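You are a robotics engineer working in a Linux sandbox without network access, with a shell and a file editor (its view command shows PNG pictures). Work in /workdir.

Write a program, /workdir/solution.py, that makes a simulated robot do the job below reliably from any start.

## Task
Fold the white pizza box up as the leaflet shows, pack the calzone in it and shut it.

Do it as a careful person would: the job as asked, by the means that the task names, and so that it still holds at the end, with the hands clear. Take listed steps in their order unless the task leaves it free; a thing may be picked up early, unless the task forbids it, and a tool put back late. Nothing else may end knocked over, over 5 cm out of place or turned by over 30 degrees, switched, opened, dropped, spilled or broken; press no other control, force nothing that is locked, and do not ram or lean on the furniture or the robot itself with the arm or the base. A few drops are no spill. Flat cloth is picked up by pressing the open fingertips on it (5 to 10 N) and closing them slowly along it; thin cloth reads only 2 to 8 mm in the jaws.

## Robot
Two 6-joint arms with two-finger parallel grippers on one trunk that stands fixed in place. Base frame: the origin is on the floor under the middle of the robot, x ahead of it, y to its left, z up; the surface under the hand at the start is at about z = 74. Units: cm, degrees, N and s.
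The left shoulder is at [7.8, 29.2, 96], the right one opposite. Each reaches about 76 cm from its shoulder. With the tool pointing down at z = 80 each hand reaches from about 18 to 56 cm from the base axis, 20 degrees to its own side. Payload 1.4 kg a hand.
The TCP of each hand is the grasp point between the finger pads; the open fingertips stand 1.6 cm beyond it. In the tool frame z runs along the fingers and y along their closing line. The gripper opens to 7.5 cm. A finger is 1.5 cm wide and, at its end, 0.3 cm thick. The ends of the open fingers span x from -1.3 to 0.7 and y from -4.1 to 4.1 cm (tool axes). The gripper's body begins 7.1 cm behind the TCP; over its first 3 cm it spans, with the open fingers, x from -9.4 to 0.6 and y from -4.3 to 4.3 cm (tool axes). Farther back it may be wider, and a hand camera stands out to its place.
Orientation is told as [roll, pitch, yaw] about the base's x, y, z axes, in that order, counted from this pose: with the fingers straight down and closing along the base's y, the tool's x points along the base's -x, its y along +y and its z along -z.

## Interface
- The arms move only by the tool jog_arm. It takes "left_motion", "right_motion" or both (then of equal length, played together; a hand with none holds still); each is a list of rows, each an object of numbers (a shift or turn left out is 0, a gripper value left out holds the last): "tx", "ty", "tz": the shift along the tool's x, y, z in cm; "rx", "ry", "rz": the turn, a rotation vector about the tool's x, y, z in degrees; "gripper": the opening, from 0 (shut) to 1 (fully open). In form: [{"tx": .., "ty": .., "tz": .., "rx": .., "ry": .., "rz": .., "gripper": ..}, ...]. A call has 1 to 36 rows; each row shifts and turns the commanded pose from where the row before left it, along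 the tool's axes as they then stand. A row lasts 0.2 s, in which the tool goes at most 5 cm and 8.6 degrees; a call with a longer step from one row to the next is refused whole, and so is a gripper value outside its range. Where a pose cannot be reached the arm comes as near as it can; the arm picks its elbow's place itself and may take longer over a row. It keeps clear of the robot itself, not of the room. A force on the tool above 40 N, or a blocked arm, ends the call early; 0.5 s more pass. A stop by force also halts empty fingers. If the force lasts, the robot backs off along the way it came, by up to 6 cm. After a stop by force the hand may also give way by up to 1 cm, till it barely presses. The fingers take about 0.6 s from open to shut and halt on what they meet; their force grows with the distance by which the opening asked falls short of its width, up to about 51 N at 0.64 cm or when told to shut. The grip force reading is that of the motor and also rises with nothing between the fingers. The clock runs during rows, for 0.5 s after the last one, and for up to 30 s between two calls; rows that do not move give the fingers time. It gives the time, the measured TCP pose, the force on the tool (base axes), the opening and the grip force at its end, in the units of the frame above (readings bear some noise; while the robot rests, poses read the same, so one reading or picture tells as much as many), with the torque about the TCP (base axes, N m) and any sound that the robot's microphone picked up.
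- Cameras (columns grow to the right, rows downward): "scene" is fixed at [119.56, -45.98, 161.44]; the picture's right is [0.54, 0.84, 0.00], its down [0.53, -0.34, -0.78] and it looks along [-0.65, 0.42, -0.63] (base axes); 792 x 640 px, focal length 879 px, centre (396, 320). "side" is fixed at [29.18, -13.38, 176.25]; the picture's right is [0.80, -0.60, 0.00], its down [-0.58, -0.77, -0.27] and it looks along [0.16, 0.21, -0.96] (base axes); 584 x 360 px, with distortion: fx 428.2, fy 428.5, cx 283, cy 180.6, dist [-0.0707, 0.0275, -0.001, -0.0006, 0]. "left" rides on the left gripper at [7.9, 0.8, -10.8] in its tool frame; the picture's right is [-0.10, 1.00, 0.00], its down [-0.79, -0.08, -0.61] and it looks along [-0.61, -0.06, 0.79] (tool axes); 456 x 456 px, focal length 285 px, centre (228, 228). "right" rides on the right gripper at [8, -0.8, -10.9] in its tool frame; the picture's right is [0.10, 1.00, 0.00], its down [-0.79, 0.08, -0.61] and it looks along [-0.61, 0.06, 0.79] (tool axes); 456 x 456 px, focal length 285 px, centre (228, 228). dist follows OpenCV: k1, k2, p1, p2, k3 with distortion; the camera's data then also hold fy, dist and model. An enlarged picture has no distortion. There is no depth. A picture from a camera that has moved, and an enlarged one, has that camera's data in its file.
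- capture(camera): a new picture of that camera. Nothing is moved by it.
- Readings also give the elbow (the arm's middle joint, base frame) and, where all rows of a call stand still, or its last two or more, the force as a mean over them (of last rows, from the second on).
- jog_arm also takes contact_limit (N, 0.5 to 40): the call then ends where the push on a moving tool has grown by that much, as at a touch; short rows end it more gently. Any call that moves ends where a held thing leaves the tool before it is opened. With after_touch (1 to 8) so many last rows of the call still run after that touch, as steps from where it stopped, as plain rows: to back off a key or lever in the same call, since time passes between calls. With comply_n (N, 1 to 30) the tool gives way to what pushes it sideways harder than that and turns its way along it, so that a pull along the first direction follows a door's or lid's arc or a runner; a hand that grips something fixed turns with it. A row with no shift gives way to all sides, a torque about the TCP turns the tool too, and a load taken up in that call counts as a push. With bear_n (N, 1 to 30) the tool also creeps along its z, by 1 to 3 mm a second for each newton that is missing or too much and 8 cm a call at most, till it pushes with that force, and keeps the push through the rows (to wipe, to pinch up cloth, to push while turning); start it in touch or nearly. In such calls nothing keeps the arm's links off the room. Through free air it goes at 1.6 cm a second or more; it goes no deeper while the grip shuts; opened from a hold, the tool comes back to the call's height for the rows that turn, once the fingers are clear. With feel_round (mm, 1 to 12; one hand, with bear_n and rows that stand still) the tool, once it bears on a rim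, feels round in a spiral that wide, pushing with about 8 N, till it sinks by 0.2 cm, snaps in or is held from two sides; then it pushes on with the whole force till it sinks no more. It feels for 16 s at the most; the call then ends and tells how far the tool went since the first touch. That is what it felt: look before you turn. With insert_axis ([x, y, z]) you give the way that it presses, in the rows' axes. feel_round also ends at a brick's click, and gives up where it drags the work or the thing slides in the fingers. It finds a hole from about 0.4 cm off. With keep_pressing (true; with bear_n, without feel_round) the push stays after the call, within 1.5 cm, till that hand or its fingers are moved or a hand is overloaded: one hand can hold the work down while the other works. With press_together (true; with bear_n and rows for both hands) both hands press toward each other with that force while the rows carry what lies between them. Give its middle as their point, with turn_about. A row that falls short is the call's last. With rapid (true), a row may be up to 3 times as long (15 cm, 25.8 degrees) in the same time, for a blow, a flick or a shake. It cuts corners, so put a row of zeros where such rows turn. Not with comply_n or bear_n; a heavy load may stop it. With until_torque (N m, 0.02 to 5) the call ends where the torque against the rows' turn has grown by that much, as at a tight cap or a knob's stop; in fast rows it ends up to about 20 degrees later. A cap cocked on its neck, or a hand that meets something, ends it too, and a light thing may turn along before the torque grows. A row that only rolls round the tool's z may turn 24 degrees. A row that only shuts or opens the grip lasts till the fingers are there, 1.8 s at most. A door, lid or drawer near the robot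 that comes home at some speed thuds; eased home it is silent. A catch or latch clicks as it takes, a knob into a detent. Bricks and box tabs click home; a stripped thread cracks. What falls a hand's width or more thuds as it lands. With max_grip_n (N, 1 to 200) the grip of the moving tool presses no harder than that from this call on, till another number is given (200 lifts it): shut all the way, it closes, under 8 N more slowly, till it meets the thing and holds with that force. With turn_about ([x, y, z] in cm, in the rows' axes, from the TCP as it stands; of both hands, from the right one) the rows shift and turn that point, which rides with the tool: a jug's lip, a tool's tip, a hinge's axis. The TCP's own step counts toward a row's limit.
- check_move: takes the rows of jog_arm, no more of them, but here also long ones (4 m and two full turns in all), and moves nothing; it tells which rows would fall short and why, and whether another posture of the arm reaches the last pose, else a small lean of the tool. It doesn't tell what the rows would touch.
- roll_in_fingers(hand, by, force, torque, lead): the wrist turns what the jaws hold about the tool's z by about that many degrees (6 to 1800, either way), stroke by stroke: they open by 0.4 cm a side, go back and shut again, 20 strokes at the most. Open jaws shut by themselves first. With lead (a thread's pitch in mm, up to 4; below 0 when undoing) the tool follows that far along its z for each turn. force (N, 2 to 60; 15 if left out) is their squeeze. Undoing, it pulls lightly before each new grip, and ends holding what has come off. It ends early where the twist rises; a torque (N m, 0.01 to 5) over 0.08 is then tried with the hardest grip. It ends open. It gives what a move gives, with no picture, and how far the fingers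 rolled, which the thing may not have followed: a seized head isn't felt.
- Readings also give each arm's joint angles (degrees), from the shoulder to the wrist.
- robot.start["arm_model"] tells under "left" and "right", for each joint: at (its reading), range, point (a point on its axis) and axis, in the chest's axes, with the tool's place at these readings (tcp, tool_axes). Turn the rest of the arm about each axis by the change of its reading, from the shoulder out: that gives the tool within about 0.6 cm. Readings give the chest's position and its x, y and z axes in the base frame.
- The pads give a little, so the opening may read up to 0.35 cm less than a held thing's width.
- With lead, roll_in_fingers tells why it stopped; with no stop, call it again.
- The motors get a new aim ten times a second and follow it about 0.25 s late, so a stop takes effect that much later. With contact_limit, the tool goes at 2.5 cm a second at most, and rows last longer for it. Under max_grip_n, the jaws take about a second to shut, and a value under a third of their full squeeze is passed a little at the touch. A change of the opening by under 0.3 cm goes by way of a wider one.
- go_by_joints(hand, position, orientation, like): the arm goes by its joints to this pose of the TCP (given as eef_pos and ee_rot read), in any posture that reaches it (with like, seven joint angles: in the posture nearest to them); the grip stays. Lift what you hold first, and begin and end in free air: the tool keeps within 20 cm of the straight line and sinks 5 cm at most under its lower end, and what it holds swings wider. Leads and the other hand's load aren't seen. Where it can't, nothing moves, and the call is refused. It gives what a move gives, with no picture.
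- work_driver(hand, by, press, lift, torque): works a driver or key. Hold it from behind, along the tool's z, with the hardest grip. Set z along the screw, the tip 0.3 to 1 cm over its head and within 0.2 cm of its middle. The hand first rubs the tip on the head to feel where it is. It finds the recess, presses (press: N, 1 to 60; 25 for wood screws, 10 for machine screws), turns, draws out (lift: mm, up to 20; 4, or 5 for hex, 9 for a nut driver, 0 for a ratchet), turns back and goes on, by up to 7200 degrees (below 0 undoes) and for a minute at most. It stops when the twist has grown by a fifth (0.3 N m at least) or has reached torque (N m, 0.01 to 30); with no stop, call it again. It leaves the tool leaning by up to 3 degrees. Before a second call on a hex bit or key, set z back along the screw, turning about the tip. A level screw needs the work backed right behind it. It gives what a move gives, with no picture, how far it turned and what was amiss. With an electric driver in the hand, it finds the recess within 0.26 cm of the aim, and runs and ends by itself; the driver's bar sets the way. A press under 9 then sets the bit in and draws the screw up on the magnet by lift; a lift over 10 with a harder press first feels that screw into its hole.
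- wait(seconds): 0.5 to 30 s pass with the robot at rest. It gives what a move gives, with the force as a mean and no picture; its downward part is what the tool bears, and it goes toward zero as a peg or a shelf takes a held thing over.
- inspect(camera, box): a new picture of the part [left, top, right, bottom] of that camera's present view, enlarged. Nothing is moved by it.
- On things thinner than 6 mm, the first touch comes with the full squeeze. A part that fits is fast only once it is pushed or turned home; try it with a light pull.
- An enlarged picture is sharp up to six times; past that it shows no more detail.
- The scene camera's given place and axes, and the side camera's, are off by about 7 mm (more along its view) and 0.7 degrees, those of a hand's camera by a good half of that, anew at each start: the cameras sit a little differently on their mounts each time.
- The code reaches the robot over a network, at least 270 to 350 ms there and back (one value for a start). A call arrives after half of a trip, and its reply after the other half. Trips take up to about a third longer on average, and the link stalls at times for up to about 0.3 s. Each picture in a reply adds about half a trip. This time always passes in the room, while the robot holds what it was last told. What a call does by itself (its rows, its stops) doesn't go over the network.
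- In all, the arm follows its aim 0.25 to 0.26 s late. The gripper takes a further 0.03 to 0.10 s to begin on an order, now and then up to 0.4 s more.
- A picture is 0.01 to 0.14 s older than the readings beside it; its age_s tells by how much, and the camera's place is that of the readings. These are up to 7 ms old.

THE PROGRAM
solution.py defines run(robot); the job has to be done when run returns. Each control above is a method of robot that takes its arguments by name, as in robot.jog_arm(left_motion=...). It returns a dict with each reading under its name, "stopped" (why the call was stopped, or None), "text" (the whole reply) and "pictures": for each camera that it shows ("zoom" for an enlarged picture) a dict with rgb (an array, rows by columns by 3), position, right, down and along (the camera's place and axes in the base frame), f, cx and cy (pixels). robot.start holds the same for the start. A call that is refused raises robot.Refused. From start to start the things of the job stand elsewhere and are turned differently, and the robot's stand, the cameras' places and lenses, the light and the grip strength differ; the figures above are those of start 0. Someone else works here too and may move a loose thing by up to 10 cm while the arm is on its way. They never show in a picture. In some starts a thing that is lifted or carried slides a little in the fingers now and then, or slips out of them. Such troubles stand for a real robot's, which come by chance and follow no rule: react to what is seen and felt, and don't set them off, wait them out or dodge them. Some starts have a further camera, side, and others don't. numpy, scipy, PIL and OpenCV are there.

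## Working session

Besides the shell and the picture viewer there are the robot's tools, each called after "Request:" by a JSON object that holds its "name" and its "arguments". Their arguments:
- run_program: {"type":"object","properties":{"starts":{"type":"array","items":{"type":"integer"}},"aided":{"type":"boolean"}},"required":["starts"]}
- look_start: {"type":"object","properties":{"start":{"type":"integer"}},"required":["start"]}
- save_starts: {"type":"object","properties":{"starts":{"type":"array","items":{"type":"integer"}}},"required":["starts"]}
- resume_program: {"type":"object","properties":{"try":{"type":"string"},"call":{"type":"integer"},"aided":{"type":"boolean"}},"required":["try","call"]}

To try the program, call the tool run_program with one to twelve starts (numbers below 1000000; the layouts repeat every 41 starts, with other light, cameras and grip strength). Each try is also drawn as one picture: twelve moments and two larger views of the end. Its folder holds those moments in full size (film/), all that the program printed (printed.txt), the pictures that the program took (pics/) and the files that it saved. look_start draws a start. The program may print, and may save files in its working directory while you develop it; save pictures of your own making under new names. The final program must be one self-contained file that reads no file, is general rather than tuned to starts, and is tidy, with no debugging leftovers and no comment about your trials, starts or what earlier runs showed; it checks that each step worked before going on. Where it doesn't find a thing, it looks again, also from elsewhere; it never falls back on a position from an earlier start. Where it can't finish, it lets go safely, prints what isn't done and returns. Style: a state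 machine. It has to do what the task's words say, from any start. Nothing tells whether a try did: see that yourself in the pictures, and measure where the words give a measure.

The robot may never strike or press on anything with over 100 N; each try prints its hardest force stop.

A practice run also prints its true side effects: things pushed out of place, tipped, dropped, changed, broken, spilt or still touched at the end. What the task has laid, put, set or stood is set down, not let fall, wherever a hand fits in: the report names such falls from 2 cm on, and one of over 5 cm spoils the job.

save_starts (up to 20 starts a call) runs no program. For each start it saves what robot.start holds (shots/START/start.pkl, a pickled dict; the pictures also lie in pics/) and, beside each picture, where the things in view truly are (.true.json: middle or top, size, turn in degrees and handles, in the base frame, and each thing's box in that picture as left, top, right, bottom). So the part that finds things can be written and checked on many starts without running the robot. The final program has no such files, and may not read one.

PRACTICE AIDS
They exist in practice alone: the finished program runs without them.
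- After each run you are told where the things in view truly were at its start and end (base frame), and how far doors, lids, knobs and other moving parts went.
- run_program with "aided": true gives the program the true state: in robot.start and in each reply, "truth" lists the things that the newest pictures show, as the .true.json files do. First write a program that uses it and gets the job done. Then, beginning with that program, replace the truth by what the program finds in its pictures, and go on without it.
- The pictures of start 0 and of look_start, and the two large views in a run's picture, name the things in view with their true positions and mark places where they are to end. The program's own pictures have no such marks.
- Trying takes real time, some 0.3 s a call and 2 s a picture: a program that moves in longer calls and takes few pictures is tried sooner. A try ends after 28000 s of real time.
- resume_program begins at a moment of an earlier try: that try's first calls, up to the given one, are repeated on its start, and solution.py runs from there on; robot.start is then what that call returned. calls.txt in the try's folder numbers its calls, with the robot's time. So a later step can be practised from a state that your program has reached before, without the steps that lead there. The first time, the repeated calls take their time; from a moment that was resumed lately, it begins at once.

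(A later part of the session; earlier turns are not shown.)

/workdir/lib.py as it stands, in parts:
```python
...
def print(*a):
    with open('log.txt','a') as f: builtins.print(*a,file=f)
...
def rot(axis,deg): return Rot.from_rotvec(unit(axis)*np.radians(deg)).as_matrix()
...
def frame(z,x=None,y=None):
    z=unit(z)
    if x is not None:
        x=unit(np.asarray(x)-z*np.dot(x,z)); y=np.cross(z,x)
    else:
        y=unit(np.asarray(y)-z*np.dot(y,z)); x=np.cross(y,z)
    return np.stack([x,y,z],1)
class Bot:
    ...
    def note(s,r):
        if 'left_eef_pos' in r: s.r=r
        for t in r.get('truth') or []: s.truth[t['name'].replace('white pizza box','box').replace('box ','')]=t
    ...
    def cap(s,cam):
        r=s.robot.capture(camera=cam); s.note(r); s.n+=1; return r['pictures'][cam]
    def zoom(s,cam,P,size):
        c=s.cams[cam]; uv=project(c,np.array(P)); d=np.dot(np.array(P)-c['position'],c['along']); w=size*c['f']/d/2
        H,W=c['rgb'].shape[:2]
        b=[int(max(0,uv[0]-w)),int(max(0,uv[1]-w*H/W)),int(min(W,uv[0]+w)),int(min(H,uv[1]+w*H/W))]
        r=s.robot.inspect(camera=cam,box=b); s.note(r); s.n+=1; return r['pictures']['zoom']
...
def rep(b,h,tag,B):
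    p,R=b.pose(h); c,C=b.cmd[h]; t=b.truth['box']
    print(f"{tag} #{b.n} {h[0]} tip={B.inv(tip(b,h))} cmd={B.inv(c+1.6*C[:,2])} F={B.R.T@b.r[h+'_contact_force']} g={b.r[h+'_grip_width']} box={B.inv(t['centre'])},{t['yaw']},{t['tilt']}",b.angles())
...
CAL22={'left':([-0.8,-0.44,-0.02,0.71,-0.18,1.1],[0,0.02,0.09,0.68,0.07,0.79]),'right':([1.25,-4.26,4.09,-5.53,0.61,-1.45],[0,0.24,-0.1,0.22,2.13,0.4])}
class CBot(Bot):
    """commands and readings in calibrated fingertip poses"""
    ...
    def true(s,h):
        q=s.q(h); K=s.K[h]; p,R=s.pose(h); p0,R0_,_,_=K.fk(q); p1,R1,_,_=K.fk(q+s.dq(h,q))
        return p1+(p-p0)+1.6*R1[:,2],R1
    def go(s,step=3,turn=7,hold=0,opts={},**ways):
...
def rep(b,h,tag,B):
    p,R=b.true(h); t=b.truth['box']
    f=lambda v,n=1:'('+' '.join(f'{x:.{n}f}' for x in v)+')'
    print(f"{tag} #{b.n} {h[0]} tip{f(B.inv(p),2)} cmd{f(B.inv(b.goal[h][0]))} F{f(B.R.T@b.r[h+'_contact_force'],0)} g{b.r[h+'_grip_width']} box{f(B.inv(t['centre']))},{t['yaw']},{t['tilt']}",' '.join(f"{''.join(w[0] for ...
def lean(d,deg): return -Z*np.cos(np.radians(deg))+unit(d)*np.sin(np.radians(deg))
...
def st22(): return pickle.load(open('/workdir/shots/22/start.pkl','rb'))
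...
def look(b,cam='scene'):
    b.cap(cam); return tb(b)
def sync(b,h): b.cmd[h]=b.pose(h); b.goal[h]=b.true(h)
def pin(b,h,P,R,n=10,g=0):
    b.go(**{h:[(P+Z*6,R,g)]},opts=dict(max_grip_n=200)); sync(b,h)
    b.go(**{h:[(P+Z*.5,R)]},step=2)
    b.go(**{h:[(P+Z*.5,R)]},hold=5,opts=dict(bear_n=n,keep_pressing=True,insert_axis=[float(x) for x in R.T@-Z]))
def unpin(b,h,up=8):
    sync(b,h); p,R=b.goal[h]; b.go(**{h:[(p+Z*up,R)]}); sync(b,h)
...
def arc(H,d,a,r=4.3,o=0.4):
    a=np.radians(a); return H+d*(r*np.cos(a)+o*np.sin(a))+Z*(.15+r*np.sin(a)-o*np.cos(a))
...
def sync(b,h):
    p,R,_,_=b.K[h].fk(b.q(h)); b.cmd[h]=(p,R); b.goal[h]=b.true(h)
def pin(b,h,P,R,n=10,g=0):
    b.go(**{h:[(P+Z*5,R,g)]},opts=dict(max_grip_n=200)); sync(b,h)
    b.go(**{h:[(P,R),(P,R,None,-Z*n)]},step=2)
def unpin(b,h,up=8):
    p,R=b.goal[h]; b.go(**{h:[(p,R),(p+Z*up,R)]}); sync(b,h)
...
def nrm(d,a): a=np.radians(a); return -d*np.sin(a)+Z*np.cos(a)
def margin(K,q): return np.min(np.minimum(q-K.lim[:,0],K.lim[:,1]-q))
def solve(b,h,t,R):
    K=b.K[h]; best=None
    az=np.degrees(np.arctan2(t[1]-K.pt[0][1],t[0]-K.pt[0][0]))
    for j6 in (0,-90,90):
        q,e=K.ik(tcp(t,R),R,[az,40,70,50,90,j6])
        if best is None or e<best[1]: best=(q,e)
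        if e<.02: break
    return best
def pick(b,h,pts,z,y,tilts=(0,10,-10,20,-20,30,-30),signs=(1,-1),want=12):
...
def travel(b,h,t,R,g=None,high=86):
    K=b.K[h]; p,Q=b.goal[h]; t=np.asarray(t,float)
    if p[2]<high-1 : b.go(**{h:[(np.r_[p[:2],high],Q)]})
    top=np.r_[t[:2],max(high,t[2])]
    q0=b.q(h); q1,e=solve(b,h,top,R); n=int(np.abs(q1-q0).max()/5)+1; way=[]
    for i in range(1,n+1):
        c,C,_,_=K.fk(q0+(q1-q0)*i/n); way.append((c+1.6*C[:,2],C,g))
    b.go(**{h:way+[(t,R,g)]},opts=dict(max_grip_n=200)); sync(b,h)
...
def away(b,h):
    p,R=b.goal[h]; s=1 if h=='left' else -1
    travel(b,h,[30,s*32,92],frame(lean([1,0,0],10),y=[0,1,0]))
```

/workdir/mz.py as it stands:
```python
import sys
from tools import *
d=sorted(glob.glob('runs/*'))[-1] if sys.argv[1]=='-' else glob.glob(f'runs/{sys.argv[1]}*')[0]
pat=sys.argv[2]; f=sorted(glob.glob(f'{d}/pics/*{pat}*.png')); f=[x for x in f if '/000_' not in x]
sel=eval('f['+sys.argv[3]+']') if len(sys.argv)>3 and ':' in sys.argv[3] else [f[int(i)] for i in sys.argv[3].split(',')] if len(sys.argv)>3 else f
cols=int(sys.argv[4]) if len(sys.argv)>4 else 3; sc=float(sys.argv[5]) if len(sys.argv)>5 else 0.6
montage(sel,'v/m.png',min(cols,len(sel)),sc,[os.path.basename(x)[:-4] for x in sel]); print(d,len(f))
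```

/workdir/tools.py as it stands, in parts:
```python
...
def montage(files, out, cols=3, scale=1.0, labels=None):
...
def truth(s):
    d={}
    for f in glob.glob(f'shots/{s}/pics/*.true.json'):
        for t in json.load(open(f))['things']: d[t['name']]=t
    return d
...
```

Request:
{"name": "resume_program", "arguments": {"try": "023_start22", "call": 3, "aided": true}}

```text
start 22: the program ran to its end; ended at 34 s after 26 calls; force stops 0; side effects: takeout box is still touched; picture: runs/024_start22/film.png
truly, at the start (base frame, cm): white pizza box middle [38.5, 2.6, 74.1], turned 48.0 degrees; calzone middle [62.6, -18.0, 76.7], turned -144.0 degrees; white pizza box inside top [38.4, 2.7, 74.3], turned 48.0 degrees; white pizza box back wall middle [29.8, 10.5, 74.1], turned to -0.0 degrees (shut 90.0, open 0.0); white pizza box right back ear middle [37.4, 18.9, 74.1], turned to 0.0 degrees (shut 90.0, open 0.0); white pizza box lid middle [21.4, 18.1, 74.1], turned to 0.0 degrees (shut 90.0, open 0.0); white pizza box right lid wing middle [28.1, 26.0, 74.1], turned to 0.0 degrees (shut 90.0, open 0.0); white pizza box left back ear middle [22.2, 2.1, 74.1], turned to 0.0 degrees (shut 90.0, open 0.0); white pizza box right side middle [46.1, 11.0, 74.1], turned to 0.0 degrees (shut 90.0, open 0.0); white pizza box left lid wing middle [14.2, 10.7, 74.1], turned to 0.0 degrees (shut 90.0, open 0.0); white pizza box left side middle [30.9, -5.8, 74.1], turned to 0.0 degrees (shut 90.0, open 0.0); white pizza box left front ear middle [39.6, -13.7, 74.1], turned to -0.0 degrees (shut 90.0, open 0.0); white pizza box lid flap middle [13.4, 25.4, 74.1], turned to 0.0 degrees (shut 90.0, open 0.0); white pizza box front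 wall middle [47.3, -5.4, 74.1], turned to -0.0 degrees (shut 90.0, open 0.0); white pizza box right front ear middle [54.8, 3.1, 74.1], turned to -0.0 degrees (shut 90.0, open 0.0); white pizza box wall top middle [49.5, -7.4, 74.1], turned to -0.0 degrees (shut 90.0, open 0.0)
truly, at the end (base frame, cm): white pizza box middle [38.5, 2.6, 74.1], turned 48.0 degrees; calzone middle [62.6, -18.0, 76.7], turned -144.0 degrees; white pizza box inside top [38.4, 2.7, 74.3], turned 48.0 degrees; white pizza box right side middle [46.1, 11.0, 74.1], turned to 0.0 degrees (shut 90.0, open 0.0); white pizza box left side middle [30.9, -5.8, 74.1], turned to 0.0 degrees (shut 90.0, open 0.0); white pizza box back wall middle [29.8, 10.5, 74.1], turned to 0.0 degrees (shut 90.0, open 0.0); white pizza box front wall middle [47.3, -5.3, 74.1], turned to 0.0 degrees (shut 90.0, open 0.0); white pizza box right back ear middle [37.4, 18.9, 74.1], turned to 0.0 degrees (shut 90.0, open 0.0); white pizza box left back ear middle [22.2, 2.1, 74.2], turned to 0.0 degrees (shut 90.0, open 0.0); white pizza box right front ear middle [54.8, 3.1, 74.2], turned to -0.0 degrees (shut 90.0, open 0.0); white pizza box left front ear middle [39.7, -13.7, 74.2], turned to 0.0 degrees (shut 90.0, open 0.0); white pizza box wall top middle [49.5, -7.4, 74.2], turned to -0.0 degrees (shut 90.0, open 0.0); white pizza box inner wall middle [51.7, -9.3, 74.2], turned to -0.0 degrees (shut 90.0, open 0.0); white pizza box lid middle [21.4, 18.1, 74.2], turned to -0.0 degrees (shut 90.0, open 0.0); white pizza box right lid wing middle [28.1, 26.0, 74.2], turned to -0.0 degrees (shut 90.0, open 0.0); white pizza box left lid wing middle [14.2, 10.8, 74.1], turned to 0.0 degrees (shut 90.0, open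 0.0)
truly, parts that move: white pizza box back wall turns from 90 (shut) to 0 (open) degrees: -0 at the start, -0 to -0 on the way, 0 at the end; white pizza box right back ear turns from 90 (shut) to 0 (open) degrees: 0 at the start, 0 to 0 on the way, 0 at the end; white pizza box lid turns from 90 (shut) to 0 (open) degrees: 0 at the start, 0 to 0 on the way, -0 at the end; white pizza box right lid wing turns from 90 (shut) to 0 (open) degrees: 0 at the start, 0 to 0 on the way, -0 at the end; white pizza box left back ear turns from 90 (shut) to 0 (open) degrees: 0 at the start, 0 to 0 on the way, 0 at the end; white pizza box right side turns from 90 (shut) to 0 (open) degrees: 0 at the start, 0 to 7.7 on the way, 0 at the end; white pizza box left lid wing turns from 90 (shut) to 0 (open) degrees: 0 at the start, 0 to 0 on the way, 0 at the end; white pizza box left side turns from 90 (shut) to 0 (open) degrees: 0 at the start, 0 to 0 on the way, 0 at the end
```

```bash
cd /workdir && ./lg; python3 mz.py - zoom : 4 0.7
```

```text
/workdir/runs/024_start22
[[-0.03  0.98 -0.17]
 [ 0.98 -0.   -0.17]
 [-0.17 -0.17 -0.97]]
down [14.88  0.03  0.14] #4 l tip(11.19 0.03 0.80) cmd(11.2 0.0 0.7) F(-1 0 7) g7.48 box(0.0 0.0 0.1),48.0,0 
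in [14.08 -0.06  0.13] #6 l tip(10.38 -0.06 0.78) cmd(10.3 -0.0 0.7) F(9 -3 6) g7.51 box(0.0 0.0 0.1),48.0,0 
in2 [13.79 -0.05  0.2 ] #8 l tip(10.09 -0.05 0.85) cmd(10.3 -0.0 0.7) F(4 5 -0) g7.51 box(0.0 0.0 0.1),48.0,0 
4 [13.49 -0.1   0.29] #10 l tip(9.80 -0.10 0.95) cmd(10.3 -0.0 1.0) F(7 -1 1) g7.51 box(0.0 0.0 0.1),48.0,0 
8 [13.48 -0.1   0.37] #12 l tip(9.78 -0.10 1.03) cmd(10.2 -0.0 1.4) F(7 -5 -2) g7.51 box(0.0 0.0 0.1),48.0,0 
12 [13.42 -0.08  0.49] #14 l tip(9.73 -0.08 1.15) cmd(10.2 0.0 1.8) F(6 -0 -1) g7.51 box(0.0 0.0 0.1),48.0,0 rs=1.9
16 [13.4  -0.05  0.89] #16 l tip(9.71 -0.05 1.55) cmd(10.1 0.0 2.1) F(6 1 -1) g7.51 box(0.0 0.0 0.1),48.0,0 rs=6.2
20 [13.38 -0.08  0.92] #18 l tip(9.69 -0.08 1.57) cmd(10.0 0.0 2.5) F(7 -1 -1) g7.51 box(0.0 0.0 0.1),48.0,0 rs=6.2
28 [13.34 -0.06  1.01] #20 l tip(9.64 -0.06 1.66) cmd(9.7 0.0 3.2) F(7 -1 -3) g7.51 box(0.0 0.0 0.1),48.0,0 rs=7.7
36 [9.67 0.51 2.03] #22 l tip(5.98 0.51 2.68) cmd(9.3 0.0 3.8) F(1 -4 -1) g7.51 box(0.0 0.0 0.1),48.0,0 
44 [9.57 0.66 3.  ] #24 l tip(5.88 0.66 3.65) cmd(8.8 -0.0 4.4) F(-1 2 -0) g7.51 box(0.0 0.0 0.1),48.0,0 
52 [9.75 0.52 3.58] #26 l tip(6.05 0.52 4.23) cmd(8.2 0.0 4.9) F(0 0 -2) g7.51 box(0.0 0.0 0.1),48.0,0 
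runs/024_start22 12
```

View /workdir/v/m.png

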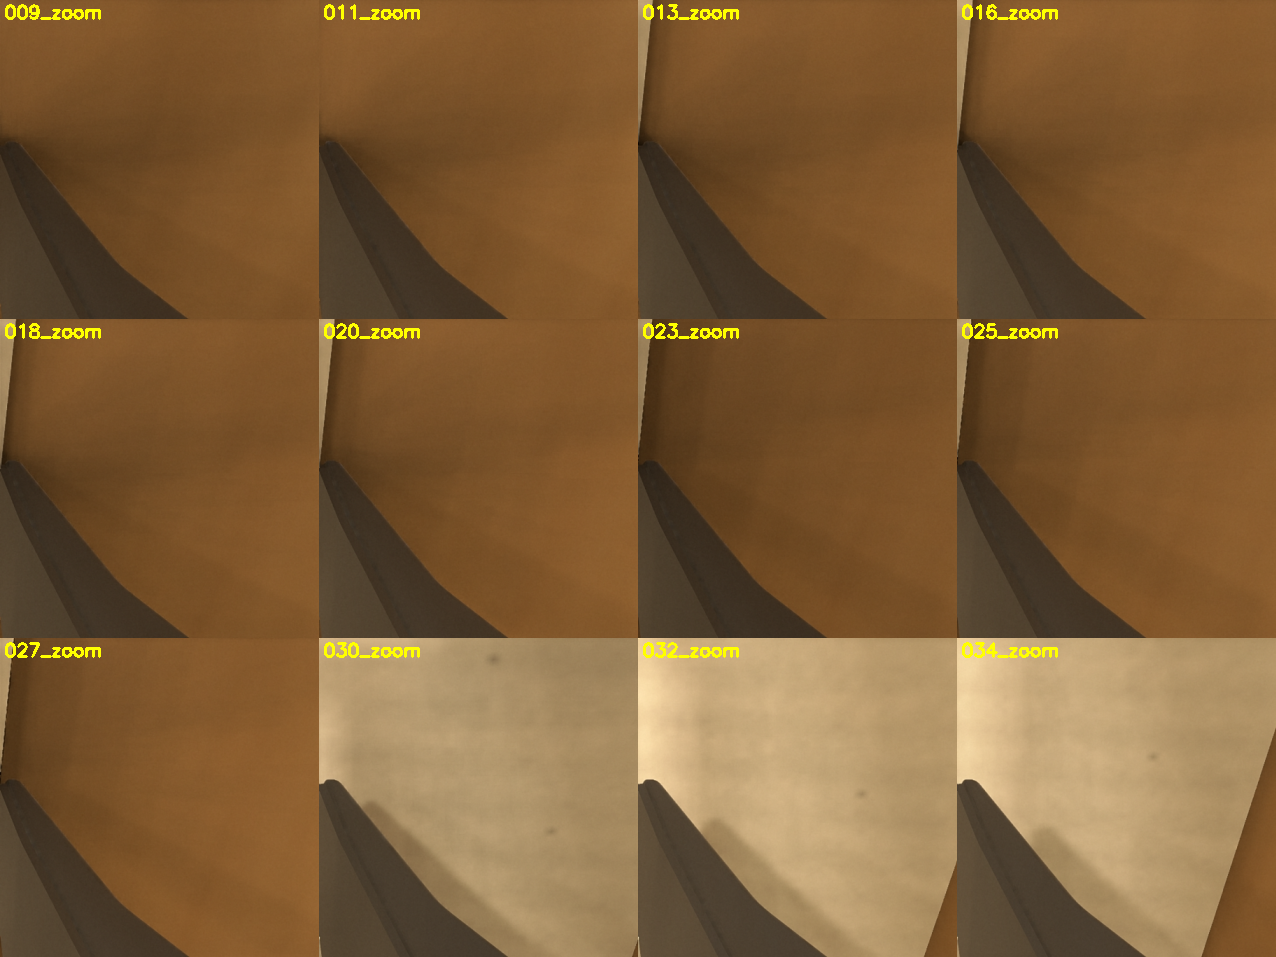

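```bash
cd /workdir && cat runs/023_start22/calls.txt | sed -n 20,32p | tr '\n' ';'; ls runs/023_start22/film; python3 -c "
from tools import *
f=sorted(glob.glob('runs/023_start22/film/*'))[-5:-2]+sorted(glob.glob('runs/023_start22/pics/*zoom.png'))[-1:]
montage(f,'v/m.png',2,0.8)"
```

```text
20 46.5 s jog_arm;21 51.8 s jog_arm;22 58.0 s jog_arm;23 58.3 s capture;24 60.1 s jog_arm;25 60.5 s capture;26 61.8 s jog_arm;27 64.5 s jog_arm;28 69.1 s jog_arm;29 69.6 s inspect;30 73.0 s jog_arm;31 73.3 s capture;32 75.5 s jog_arm;00_0s.png
01_0s.png
02_17s.png
03_23s.png
04_29s.png
05_35s.png
06_47s.png
07_52s.png
08_58s.png
09_64s.png
10_76s.png
11_76s.png
```

View /workdir/v/m.png

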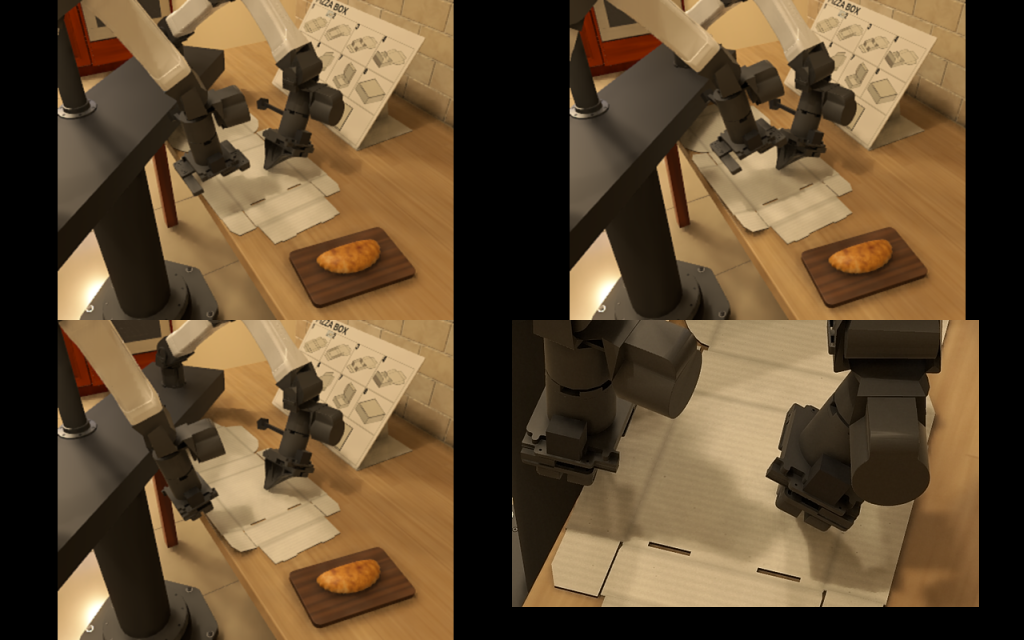

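```bash
cd /workdir && cat >> lib.py <<'E'
def pinch(b,h,H,d,L,roll=36,n=13,f=18,bias=3,slack=.6,dbg=None,**k):
    ax=np.cross(d,Z); c=H+d*(L+slack-3.75)+Z*.15; I=c-d*3.75+Z*.15; Q0=rot(ax,-bias)
    best=None; K=b.K[h]
    for s in (1,-1):
        for t in (0,10,-10,20,-20,30):
            R=frame(-Z,y=d*s); R=rot(R[:,1],t)@R
            m=min(margin(K,q)-e*10 for q,e in (solve(b,h,c,R),solve(b,h,c+Z*8,R),solve(b,h,c+Z*2,rot(ax,roll)@R)))
            cost=abs(t)*.3+3*max(0,10-m)
            if best is None or cost<best[0]: best=(cost,R,s,t,m)
    R=best[1]; print('  pinch',h,best[2:]); F=-Z*f
    travel(b,h,c+Z*2,Q0@R,1)
    way=[(c,Q0@R),(c,Q0@R,None,F)]+[(c,Q0@R,None,F)]
    if dbg: b.go(**{h:way},step=1.2); dbg('down'); way=[]
    way+=[(c,Q0@R,0,F)]*6
    if dbg: b.go(**{h:way},step=1.2,opts=dict(max_grip_n=n)); dbg('shut'); way=[]
    for a in np.arange(0,roll+.1,3):
        Q=rot(ax,a); way.append((I+Q@(c-I),Q@R,None,F))
    b.go(**{h:way},step=1.2,opts=dict(max_grip_n=n))
    if dbg: dbg('rolled')
    p,Q=b.goal[h]; t=b.true(h)[0]
    b.go(**{h:[(p,Q,None,F*.3),(p+Z*.5,Q,1),(p+Z*2+d,Q),(p+Z*7+d*2,R)]},opts=dict(max_grip_n=200)); sync(b,h)
E
cat > solution.py <<'E'
from sys import path; path.insert(0,'/workdir')
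from lib import *
def run(robot):
    b=CBot(robot,st22(),CAL22); B=look(b)
    for s,w,p in ((1,'left','right'),(-1,'right','left')):
        d=B.u*s; H=B(8.65*s,0)
        def dbg(t): b.cap('side'); rep(b,'left',t,B)
        pinch(b,'left',H,d,5.33,dbg=dbg); B=look(b,'side'); rep(b,'left','rest',B); H=B(8.65*s,0); d=B.u*s
        a0=b.truth[('right' if s>0 else 'left')+' side']['now']
        travel(b,'left',B(12,0,10),frame(-Z,x=B.v))
        pin(b,p,B(-3*s,0,.3),lean(d,25),d)
        R=pick(b,w,[H+d*6,H-d*4,H+Z*10],lean(-d,15),d)
        travel(b,w,H+d*7+Z*.5,R,0)
        b.go(**{w:[(H+d*5.3+Z*.5,R)]},step=1); dbg('touch')
        for A in ((30,40),(50,60),(70,80,90),(100,110,120,130),(140,150,160,170)):
            b.go(**{w:[(arc(H,d,a,4.5,.3),R,None,nrm(d,a)*3*(.7+a/170)) for a in A]},step=1,hold=1); b.cap('side'); rep(b,w,A[-1],B)
        b.go(**{w:[(arc(H,d,a,4.6,.6),R) for a in range(150,59,-15)]+[(H+d*4+Z*9,R)]},step=1.5); B=look(b,'side'); rep(b,w,'off',B)
        unpin(b,p)
        away(b,'right')
E
```

```text
(no output)
```

Request:
{"name": "run_program", "arguments": {"starts": [22], "aided": true}}

```text
start 22: the program ran to its end; ended at 126 s after 66 calls; force stops 0; side effects: none; picture: runs/025_start22/film.png
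truly, at the start (base frame, cm): white pizza box middle [38.5, 2.6, 74.1], turned 48.0 degrees; calzone middle [62.6, -18.0, 76.7], turned -144.0 degrees; white pizza box inside top [38.4, 2.7, 74.3], turned 48.0 degrees; white pizza box back wall middle [29.8, 10.5, 74.1], turned to -0.0 degrees (shut 90.0, open 0.0); white pizza box right back ear middle [37.4, 18.9, 74.1], turned to 0.0 degrees (shut 90.0, open 0.0); white pizza box lid middle [21.4, 18.1, 74.1], turned to 0.0 degrees (shut 90.0, open 0.0); white pizza box right lid wing middle [28.1, 26.0, 74.1], turned to 0.0 degrees (shut 90.0, open 0.0); white pizza box left back ear middle [22.2, 2.1, 74.1], turned to 0.0 degrees (shut 90.0, open 0.0); white pizza box right side middle [46.1, 11.0, 74.1], turned to 0.0 degrees (shut 90.0, open 0.0); white pizza box left lid wing middle [14.2, 10.7, 74.1], turned to 0.0 degrees (shut 90.0, open 0.0); white pizza box left side middle [30.9, -5.8, 74.1], turned to 0.0 degrees (shut 90.0, open 0.0); white pizza box left front ear middle [39.6, -13.7, 74.1], turned to -0.0 degrees (shut 90.0, open 0.0); white pizza box lid flap middle [13.4, 25.4, 74.1], turned to 0.0 degrees (shut 90.0, open 0.0); white pizza box front wall middle [47.3, -5.4, 74.1], turned to -0.0 degrees (shut 90.0, open 0.0); white pizza box right front ear middle [54.8, 3.1, 74.1], turned to -0.0 degrees (shut 90.0, open 0.0); white pizza box wall top middle [49.5, -7.4, 74.1], turned to -0.0 degrees (shut 90.0, open 0.0)
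truly, at the end (base frame, cm): white pizza box middle [40.5, 7.9, 74.1], turned 56.0 degrees; calzone middle [62.6, -18.0, 76.7], turned -144.0 degrees; white pizza box inside top [40.3, 8.0, 74.3], turned 56.0 degrees; white pizza box right side middle [45.6, 15.7, 76.7], turned to 76.4 degrees (shut 90.0, open 0.0); white pizza box left side middle [35.4, 0.3, 76.8], turned to 77.9 degrees (shut 90.0, open 0.0); white pizza box right front ear middle [55.5, 9.3, 76.7], turned to -2.8 degrees (shut 90.0, open 0.0); white pizza box right back ear middle [35.9, 22.3, 76.7], turned to -2.9 degrees (shut 90.0, open 0.0); white pizza box front wall middle [50.3, 1.4, 74.2], turned to 0.2 degrees (shut 90.0, open 0.0); white pizza box back wall middle [30.6, 14.5, 74.2], turned to 0.0 degrees (shut 90.0, open 0.0); white pizza box wall top middle [52.8, -0.3, 74.2], turned to -0.0 degrees (shut 90.0, open 0.0); white pizza box left front ear middle [44.9, -6.6, 76.7], turned to -8.4 degrees (shut 90.0, open 0.0); white pizza box left back ear middle [25.4, 6.4, 76.7], turned to -8.4 degrees (shut 90.0, open 0.0); white pizza box inner wall middle [55.3, -1.9, 74.2], turned to -0.0 degrees (shut 90.0, open 0.0); white pizza box lid middle [21.2, 20.7, 74.2], turned to -0.1 degrees (shut 90.0, open 0.0); white pizza box right lid wing middle [26.6, 29.5, 74.2], turned to 0.0 degrees (shut 90.0, open 0.0); white pizza box left lid wing middle [15.2, 12.3, 74.2], turned to 1.2 degrees (shut 90.0, open 0.0)
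truly, parts that move: white pizza box back wall turns from 90 (shut) to 0 (open) degrees: -0 at the start, -0 to 0.2 on the way, 0 at the end; white pizza box right back ear turns from 90 (shut) to 0 (open) degrees: 0 at the start, -15.9 to 0 on the way, -2.9 at the end; white pizza box lid turns from 90 (shut) to 0 (open) degrees: 0 at the start, -0.2 to 0 on the way, -0.1 at the end; white pizza box right lid wing turns from 90 (shut) to 0 (open) degrees: 0 at the start, 0 to 0 on the way, 0 at the end; white pizza box left back ear turns from 90 (shut) to 0 (open) degrees: 0 at the start, -21 to 0.2 on the way, -8.4 at the end; white pizza box right side turns from 90 (shut) to 0 (open) degrees: 0 at the start, 0 to 142.3 on the way, 76.4 at the end; white pizza box left lid wing turns from 90 (shut) to 0 (open) degrees: 0 at the start, 0 to 1.2 on the way, 1.2 at the end; white pizza box left side turns from 90 (shut) to 0 (open) degrees: 0 at the start, 0 to 144.5 on the way, 77.9 at the end
```

```bash
cd /workdir && ./lg
```

```text
/workdir/runs/025_start22
  pinch left (1, 0, np.float64(19.71090487377767))
down #4 l tip(10.78 0.02 -0.03) cmd(10.8 -0.0 0.2) F(-2 -1 22) g7.48 box(0.0 0.0 0.1),48.0,0 
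shut #6 l tip(10.98 -0.03 -0.03) cmd(10.8 -0.0 0.2) F(-0 1 20) g6.1 box(0.3 -0.1 0.1),48.0,0 
rolled #8 l tip(9.19 -0.07 0.88) cmd(10.2 -0.0 2.4) F(-1 2 18) g2.05 box(0.2 -0.1 0.1),48.0,0 rs=14.2
rest #10 l tip(11.81 -0.10 9.09) cmd(11.8 -0.1 9.1) F(-1 3 -0) g7.51 box(0.0 0.0 0.1),48.0,0 rs=14.2
touch #18 l tip(14.54 0.26 0.24) cmd(14.0 0.0 0.5) F(-1 4 2) g0.0 box(0.0 0.0 0.1),48.0,0 rs=14.2
40 #20 l tip(12.90 0.13 2.28) cmd(12.3 0.0 2.8) F(4 -2 -2) g0.0 box(0.0 0.0 0.1),48.0,0 rs=34.8
60 #22 l tip(12.17 0.15 3.18) cmd(11.2 0.0 3.9) F(6 -2 -2) g0.0 box(0.0 0.0 0.1),48.0,0 rs=46.5
90 #24 l tip(9.51 0.19 4.48) cmd(9.0 0.0 4.7) F(3 5 2) g0.0 box(0.0 0.0 0.1),48.0,0 rs=79.1
130 #26 l tip(6.25 0.04 3.38) cmd(6.0 0.0 3.8) F(3 -1 2) g0.0 box(0.0 0.0 0.1),48.0,0 rs=128.5
170 #28 l tip(5.60 0.00 2.63) cmd(4.3 0.0 1.2) F(5 -2 12) g0.0 box(0.0 0.0 0.1),48.0,0 rbe=-15.9 rs=142.3 rfe=-15.9
off #30 l tip(12.53 0.19 8.27) cmd(12.7 -0.0 9.0) F(-2 4 -2) g0.0 box(0.0 0.0 0.1),48.0,0 rbe=-2.9 rs=77.6 rfe=-2.9
  pinch left (-1, 0, np.float64(21.593574026682752))
down #37 l tip(-10.91 0.13 0.10) cmd(-10.8 -0.0 0.2) F(-1 2 20) g7.48 box(0.0 0.0 0.1),48.0,0 rbe=-2.9 rs=77.6 rfe=-2.9
shut #39 l tip(-10.68 0.13 0.06) cmd(-10.8 -0.0 0.2) F(-3 1 20) g6.94 box(0.0 0.0 0.1),48.0,0 rbe=-2.9 rs=77.6 rfe=-2.9
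rolled #41 l tip(-9.76 0.17 1.92) cmd(-10.2 -0.0 2.4) F(-2 0 20) g5.56 box(0.7 0.1 0.1),48.0,0 rbe=-2.9 rs=77.1 ls=40.7 rfe=-2.9
rest #43 l tip(-17.13 0.34 9.26) cmd(-17.1 0.3 9.3) F(3 6 1) g7.51 box(0.0 0.0 0.1),56.0,0 rbe=-2.9 rs=76.4 llw=1.2 ls=15.1 rfe=-2.8
touch #51 l tip(3.10 0.07 0.17) cmd(3.0 0.0 0.3) F(0 1 13) g0.0 box(0.0 0.0 0.1),56.0,0 rbe=-2.9 rs=76.4 llw=1.2 ls=15.1 rfe=-2.8
40 #53 r tip(-13.04 0.02 2.32) cmd(-12.3 0.0 2.8) F(-3 0 -1) g0.0 box(0.0 0.0 0.1),56.0,0 rbe=-2.9 rs=76.4 llw=1.2 ls=37.3 rfe=-2.8
60 #55 r tip(-12.12 0.02 3.31) cmd(-11.2 -0.0 3.9) F(-5 0 -1) g0.0 box(0.0 0.0 0.2),56.0,0 rbe=-2.9 rs=76.4 llw=1.2 ls=51.4 rfe=-2.8
90 #57 r tip(-9.68 0.02 4.43) cmd(-8.9 -0.0 4.7) F(-6 1 -1) g0.0 box(0.0 0.0 0.1),56.0,0 rbe=-2.9 rs=76.4 llw=1.2 ls=80.7 rfe=-2.8
130 #59 r tip(-6.29 0.01 3.65) cmd(-6.0 -0.0 3.8) F(-5 -0 3) g0.0 box(0.0 0.0 0.1),56.0,0 rbe=-2.9 rs=76.4 llw=1.2 ls=125.7 rfe=-2.8
170 #61 r tip(-5.32 -0.00 2.56) cmd(-4.3 -0.0 1.2) F(-6 -1 13) g0.0 box(0.0 0.0 0.1),56.0,0 rbe=-2.9 lbe=-21.0 rs=76.4 llw=1.2 ls=144.5 lfe=-21.0 rfe=-2.8
off #63 r tip(-12.86 0.15 8.36) cmd(-12.6 0.1 9.0) F(0 0 -2) g0.0 box(0.0 0.0 0.1),56.0,0 rbe=-2.9 lbe=-8.4 rs=76.4 llw=1.2 ls=77.9 lfe=-8.4 rfe=-2.8
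```

```bash
cd /workdir && cat >> lib.py <<'E'
def ear(b,h,B,s,e,wall=77,dbg=None,gap=1.2):
    d=B.u*s; o=B.v*e; z=2.8; C=B(s*(8.65+z/np.tan(np.radians(wall))),8.82*e,z)
    P=lambda a,r=4.2,back=.6:C+(o*np.cos(np.radians(a))-d*np.sin(np.radians(a)))*r+(d*np.cos(np.radians(a))+o*np.sin(np.radians(a)))*back
    T=lambda a:-(d*np.cos(np.radians(a))+o*np.sin(np.radians(a)))
    off=d*3.9
    R0_=frame(-Z,x=-o); R=pick(b,h,[P(0)+off,P(0)+off+Z*8,P(130)+off],-Z,R0_[:,1],signs=(1,),tilts=(0,10,-10,20,-20))
    travel(b,h,P(0,4.2,2.2)+off,R,1)
    b.go(**{h:[(P(a)+off,R,None,T(a)*1.7) for a in range(0,61,15)]},step=1); dbg('60')
    b.go(**{h:[(P(a)+off,R,None,T(a)*1.7) for a in range(75,121,15)]},step=1); dbg('120')
    M=C-o*3.4-d*.5
    b.go(**{h:[(M,R,gap/7.5)]},step=.5,hold=4,opts=dict(max_grip_n=12)); dbg('squeeze')
    b.go(**{h:[(M,R,.6)]},hold=3); b.go(**{h:[(M+Z*6,R)]}); dbg('free')
E
cat > solution.py <<'E'
from sys import path; path.insert(0,'/workdir')
from lib import *
def run(robot):
    b=CBot(robot,st22(),CAL22); B=look(b,'side')
    for s,w,p in ((-1,'right','left'),(1,'left','right')):
        d=B.u*s
        pin(b,p,B(-2*s,0,.3),lean(d,25),d)
        def dbg(t): b.cap(w); rep(b,w,t,B)
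        for e in (-1,1): ear(b,w,B,s,e,dbg=dbg)
        unpin(b,p); away(b,w); B=look(b,'side')
    b.cams['scene']=b.cap('scene'); b.zoom('scene',B(0,0,3),45)
E
```

```text
(no output)
```

Request:
{"name": "resume_program", "arguments": {"try": "025_start22", "call": 66, "aided": true}}

```text
start 22: the program ran to its end; ended at 232 s after 58 calls; force stops 0; side effects: none; picture: runs/026_start22/film.png
truly, at the start (base frame, cm): white pizza box middle [38.5, 2.6, 74.1], turned 48.0 degrees; calzone middle [62.6, -18.0, 76.7], turned -144.0 degrees; white pizza box inside top [38.4, 2.7, 74.3], turned 48.0 degrees; white pizza box back wall middle [29.8, 10.5, 74.1], turned to -0.0 degrees (shut 90.0, open 0.0); white pizza box right back ear middle [37.4, 18.9, 74.1], turned to 0.0 degrees (shut 90.0, open 0.0); white pizza box lid middle [21.4, 18.1, 74.1], turned to 0.0 degrees (shut 90.0, open 0.0); white pizza box right lid wing middle [28.1, 26.0, 74.1], turned to 0.0 degrees (shut 90.0, open 0.0); white pizza box left back ear middle [22.2, 2.1, 74.1], turned to 0.0 degrees (shut 90.0, open 0.0); white pizza box right side middle [46.1, 11.0, 74.1], turned to 0.0 degrees (shut 90.0, open 0.0); white pizza box left lid wing middle [14.2, 10.7, 74.1], turned to 0.0 degrees (shut 90.0, open 0.0); white pizza box left side middle [30.9, -5.8, 74.1], turned to 0.0 degrees (shut 90.0, open 0.0); white pizza box left front ear middle [39.6, -13.7, 74.1], turned to -0.0 degrees (shut 90.0, open 0.0); white pizza box lid flap middle [13.4, 25.4, 74.1], turned to 0.0 degrees (shut 90.0, open 0.0); white pizza box front wall middle [47.3, -5.4, 74.1], turned to -0.0 degrees (shut 90.0, open 0.0); white pizza box right front ear middle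 [54.8, 3.1, 74.1], turned to -0.0 degrees (shut 90.0, open 0.0); white pizza box wall top middle [49.5, -7.4, 74.1], turned to -0.0 degrees (shut 90.0, open 0.0)
truly, at the end (base frame, cm): white pizza box middle [40.3, 8.2, 74.1], turned 57.0 degrees; calzone middle [62.6, -18.0, 76.7], turned -144.0 degrees; white pizza box inside top [40.1, 8.2, 74.3], turned 57.0 degrees; white pizza box left side middle [35.0, 0.0, 76.6], turned to 66.6 degrees (shut 90.0, open 0.0); white pizza box left front ear middle [44.3, -2.9, 77.7], turned to 78.8 degrees (shut 90.0, open 0.0); white pizza box right side middle [45.3, 15.9, 76.8], turned to 77.6 degrees (shut 90.0, open 0.0); white pizza box front wall middle [50.2, 1.7, 74.2], turned to 0.0 degrees (shut 90.0, open 0.0); white pizza box back wall middle [30.3, 14.6, 74.1], turned to 0.0 degrees (shut 90.0, open 0.0); white pizza box left back ear middle [24.9, 6.0, 76.4], turned to -8.4 degrees (shut 90.0, open 0.0); white pizza box wall top middle [52.7, 0.1, 74.2], turned to 0.6 degrees (shut 90.0, open 0.0); white pizza box right front ear middle [55.1, 9.5, 76.7], turned to 0.5 degrees (shut 90.0, open 0.0); white pizza box right back ear middle [35.7, 22.7, 76.6], turned to -9.5 degrees (shut 90.0, open 0.0); white pizza box right lid wing middle [26.1, 29.5, 74.2], turned to 0.0 degrees (shut 90.0, open 0.0); white pizza box inner wall middle [55.2, -1.5, 74.2], turned to 0.0 degrees (shut 90.0, open 0.0); white pizza box lid middle [20.8, 20.7, 74.1], turned to -0.0 degrees (shut 90.0, open 0.0); pizza box leaflet middle [52.0, 40.0, 87.3], turned -45.0 degrees
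truly, parts that move: white pizza box back wall turns from 90 (shut) to 0 (open) degrees: -0 at the start, -0 to 0.3 on the way, 0 at the end; white pizza box right back ear turns from 90 (shut) to 0 (open) degrees: 0 at the start, -19.6 to 8.5 on the way, -9.5 at the end; white pizza box lid turns from 90 (shut) to 0 (open) degrees: 0 at the start, -0.4 to 0 on the way, -0 at the end; white pizza box right lid wing turns from 90 (shut) to 0 (open) degrees: 0 at the start, 0 to 0 on the way, 0 at the end; white pizza box left back ear turns from 90 (shut) to 0 (open) degrees: 0 at the start, -21 to 0.2 on the way, -8.4 at the end; white pizza box right side turns from 90 (shut) to 0 (open) degrees: 0 at the start, 0 to 142.3 on the way, 77.6 at the end; white pizza box left lid wing turns from 90 (shut) to 0 (open) degrees: 0 at the start, 0 to 1.2 on the way, 1.1 at the end; white pizza box left side turns from 90 (shut) to 0 (open) degrees: 0 at the start, 0 to 144.5 on the way, 66.6 at the end
```

```bash
cd /workdir && ./lg; python3 mz.py - zoom : 1 1
```

```text
/workdir/runs/026_start22
60 #7 r tip(-9.46 -11.72 2.94) cmd(-9.9 -11.4 2.8) F(-6 2 1) g7.51 box(0.0 0.0 0.1),56.0,0 rs=76.4 ls=90.9 rfe=-2.8 rbe=-2.8 lfe=53.1 lbe=-8.4 llw=1.2
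120 #9 r tip(-9.79 -7.03 2.27) cmd(-9.3 -7.2 2.8) F(3 -3 -0) g7.51 box(0.0 0.0 0.1),56.0,0 rs=76.4 ls=81.9 rfe=-2.8 rbe=-2.8 lfe=135.1 lbe=-8.4 llw=1.2
squeeze #11 r tip(-8.80 -5.94 2.48) cmd(-8.8 -5.4 2.8) F(6 -2 -1) g4.51 box(0.0 0.0 0.1),56.0,0 rs=76.4 ls=71.1 rfe=-2.8 rbe=-2.8 lfe=149.0 lbe=-8.4 llw=1.2
free #14 r tip(-9.01 -5.66 8.18) cmd(-8.8 -5.4 8.8) F(-0 0 -2) g4.54 box(0.0 0.0 0.1),56.0,0 rs=76.4 ls=66.4 rfe=-2.8 rbe=-2.8 lfe=82.9 lbe=-8.4 llw=1.2
  !! ['right hand out of reach, approached as far as the arm can: row 17 (row 17: the arm would meet the other arm; short by 0.5 cm and 6.0 degrees)']
  STOP reach
  !! ['right hand out of reach, approached as far as the arm can: row 1 (row 1: the arm would meet the other arm; short by 0.9 cm and 7.0 degrees)']
  STOP reach
60 #18 r tip(-14.70 5.23 11.88) cmd(-14.7 5.2 11.9) F(1 0 0) g7.51 box(0.0 0.0 0.1),56.0,0 rs=76.4 ls=66.4 rfe=-2.8 rbe=-2.8 lfe=82.8 lbe=-8.4 llw=1.2
  !! ['right hand out of reach, approached as far as the arm can: row 1 (row 1: the arm would meet the other arm; short by 0.9 cm and 7.0 degrees)']
  STOP reach
120 #20 r tip(-14.71 5.24 11.88) cmd(-14.7 5.2 11.9) F(2 -1 -0) g7.51 box(0.0 0.0 0.1),56.0,0 rs=76.3 ls=66.4 rfe=-2.8 rbe=-2.8 lfe=82.8 lbe=-8.4 llw=1.2
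  !! ['right hand out of reach, approached as far as the arm can: row 1 (row 1: the arm would meet the other arm; short by 0.5 cm and 4.0 degrees)']
  STOP reach
squeeze #22 r tip(-14.72 5.27 11.89) cmd(-14.7 5.3 11.9) F(-5 1 -1) g4.21 box(0.0 0.0 0.1),56.0,0 rs=76.3 ls=66.4 rfe=-2.8 rbe=-2.8 lfe=82.8 lbe=-8.4 llw=1.2
  !! ['right hand out of reach, approached as far as the arm can: row 1 (row 1: the arm would meet the other arm; short by 0.9 cm and 7.0 degrees)']
  STOP reach
  !! ['right hand out of reach, approached as far as the arm can: row 1 (row 1: the arm would meet the other arm; short by 0.5 cm and 6.0 degrees)']
  STOP reach
free #25 r tip(-14.69 5.25 11.91) cmd(-14.7 5.2 11.9) F(-1 -0 -0) g4.51 box(0.0 0.0 0.1),56.0,0 rs=76.3 ls=66.4 rfe=-2.8 rbe=-2.8 lfe=82.8 lbe=-8.4 llw=1.2
60 #34 l tip(11.83 -12.45 2.72) cmd(9.9 -11.4 2.8) F(4 -2 2) g7.48 box(0.0 0.0 0.2),56.0,0 rs=101.0 ls=66.6 rfe=12.9 rbe=-2.8 fw=-0.9 wt=0.7 lfe=78.9 lbe=-8.4 llw=1.1
120 #36 l tip(11.92 -10.10 3.86) cmd(9.3 -7.2 2.8) F(4 -10 1) g7.48 box(-0.1 0.1 0.2),56.0,0 rs=101.8 ls=66.6 rfe=12.8 rbe=-2.8 fw=-1.1 wt=1.2 lfe=78.9 lbe=-8.4 llw=1.1
squeeze #38 l tip(10.17 -7.17 3.29) cmd(8.8 -5.4 2.8) F(2 0 2) g3.62 box(0.0 0.4 0.1),57.0,0 rs=103.5 ls=66.6 rbe=-2.8 wt=0.6 lfe=78.8 lbe=-8.4 llw=1.1
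free #41 l tip(9.43 -5.04 7.70) cmd(8.8 -5.4 8.8) F(1 1 -1) g4.48 box(0.0 0.4 0.1),57.0,0 rs=77.7 ls=66.6 rbe=-2.8 wt=0.6 lfe=78.8 lbe=-8.4 llw=1.1
  pick poor left (1, 20, np.float64(-138.39141291199508))
  IK short left 7.5 [ -9.39  15.79 148.26   0.99  76.54 118.  ]
  IK short left 8.5 [ -6.59  14.15 151.04  -0.77  77.27 118.  ]
  IK short left 9.2 [ -4.54  13.04 152.9   -1.96  77.83 118.  ]
  IK short left 10.1 [ -2.03  12.37 154.12  -3.02  78.53 118.  ]
  IK short left 11.0 [  0.7   12.22 154.6   -3.86  79.31 118.  ]
  IK short left 11.9 [  3.34  12.6  154.28  -4.37  80.1  118.  ]
60 #45 l tip(7.32 12.32 2.61) cmd(9.9 11.4 2.8) F(-0 2 2) g7.48 box(0.0 0.4 0.1),57.0,0 rs=77.7 ls=66.6 rbe=8.5 wt=0.6 lfe=78.8 lbe=-8.4 llw=1.1
  IK short left 12.7 [  5.63  13.46 153.19  -4.51  80.79 118.  ]
  IK short left 13.3 [  7.37  14.69 151.44  -4.25  81.33 118.  ]
  IK short left 13.7 [  8.46  16.16 149.2   -3.63  81.67 118.  ]
  IK short left 13.9 [  8.89  17.75 146.64  -2.73  81.8  118.  ]
120 #47 l tip(7.42 8.09 2.84) cmd(9.3 7.2 2.8) F(0 1 -2) g7.48 box(0.0 0.4 0.1),57.0,0 rs=77.7 ls=66.6 rbe=8.5 wt=0.6 lfe=78.8 lbe=-8.4 llw=1.1
  IK short left 14.7 [ 11.24  19.88 143.27  -1.79  82.55 118.  ]
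squeeze #49 l tip(7.24 6.97 2.28) cmd(8.8 5.4 2.8) F(-1 3 2) g3.86 box(0.0 0.4 0.1),57.0,0 rs=96.8 ls=66.6 rbe=-19.6 wt=0.6 lfe=78.8 lbe=-8.4 llw=1.1
  IK short left 14.7 [ 11.24  19.88 143.27  -1.79  82.55 118.  ]
  IK short left 14.7 [ 11.24   7.1  139.28  14.98  82.55 118.  ]
free #52 l tip(6.51 7.66 7.71) cmd(8.8 5.4 8.8) F(0 -0 -2) g4.48 box(0.0 0.4 0.1),57.0,0 rs=77.6 ls=66.6 rbe=-9.5 wt=0.6 lfe=78.8 lbe=-8.4 llw=1.1
  IK short left 14.7 [ 11.24   1.92 135.73  23.7   82.55 118.  ]
runs/026_start22 1
```

View /workdir/v/m.png

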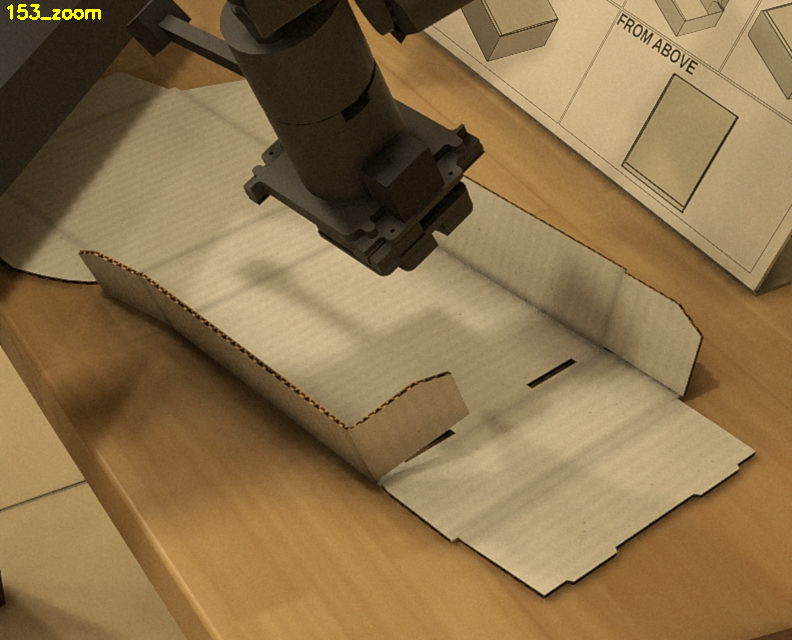

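```bash
cd /workdir && cat >> lib.py <<'E'
def ear(b,h,B,s,e,x,wall=80,dbg=None,top=160,hold=0):
    d=B.u*s; o=B.v*e; z=1.4; C=B(s*(8.65+z/np.tan(np.radians(wall))),8.82*e,z)
    T=lambda a:-(d*np.cos(np.radians(a))+o*np.sin(np.radians(a)))
    P=lambda a,r=4.3,back=.6:C+(o*np.cos(np.radians(a))-d*np.sin(np.radians(a)))*r-T(a)*back
    def O(a):
        tv=.85 if x@o>0 else .1
        return frame(-Z-d*.38*np.tanh(2*np.cos(np.radians(a)))-o*tv,x=x)
    travel(b,h,P(0,4.3,2.2),O(0),0)
    W=lambda a:(P(a),O(a),None,T(a)*2)
    b.go(**{h:[W(a) for a in range(0,61,15)]},step=1); dbg('60')
    b.go(**{h:[W(a) for a in range(75,121,15)]},step=1); dbg('120')
    b.go(**{h:[W(a) for a in range(130,top+1,10)]},step=1,hold=2); dbg('top')
    if hold: b.note(b.robot.wait(seconds=hold))
    b.go(**{h:[(P(top,4.3,2),O(top)),(P(top,6.5,3),O(top)),(P(top,6.5,3)+Z*6,O(top))]}); dbg('free')
def wall(b,w,B,s,hold):
    d=B.u*s; H=B(8.65*s,0); R=pick(b,w,[H+d*6,H-d*4,H+Z*10],lean(-d,15),d)
    travel(b,w,arc(H,d,50,4.5),R,0)
    b.go(**{w:[(arc(H,d,a,4.5,.3),R,None,nrm(d,a)*5) for a in range(70,151,10)]},step=1,hold=1); b.cap(w); rep(b,w,'top',B)
    for t in hold: b.note(b.robot.wait(seconds=t))
    b.cap(w); rep(b,w,'held',B)
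    b.go(**{w:[(arc(H,d,a,4.6,.6),R) for a in range(140,59,-15)]+[(H+d*4+Z*9,R)]},step=1.5); b.cap(w); rep(b,w,'off',B)
E
cat > solution.py <<'E'
from sys import path; path.insert(0,'/workdir')
from lib import *
def run(robot):
    b=CBot(robot,st22(),CAL22); B=look(b,'side')
    def dbg(t): b.cap(w); rep(b,w,t,B)
    w,p='right','left'
    pin(b,p,B(2,1,.3),lean(-B.u,20),B.u)
    wall(b,w,B,-1,[15])
    ear(b,w,B,-1,-1,B.v,dbg=dbg)
    unpin(b,p); away(b,p); B=look(b,'side')
    w,p='left','right'
    pin(b,p,B(-2,-2,.3),lean(B.u,20),B.u)
    wall(b,w,B,1,[30])
    ear(b,w,B,1,-1,B.v,dbg=dbg)
    ear(b,w,B,1,1,B.v,dbg=dbg,hold=10)
    unpin(b,p); pin(b,p,B(-1,-6,.3),lean(B.u+B.v,25),B.u)
    ear(b,w,B,-1,1,B.v,dbg=dbg)
    unpin(b,p); away(b,p); away(b,w)
    b.cams['scene']=b.cap('scene'); b.zoom('scene',B(0,0,3),45)
E
```

```text
(no output)
```

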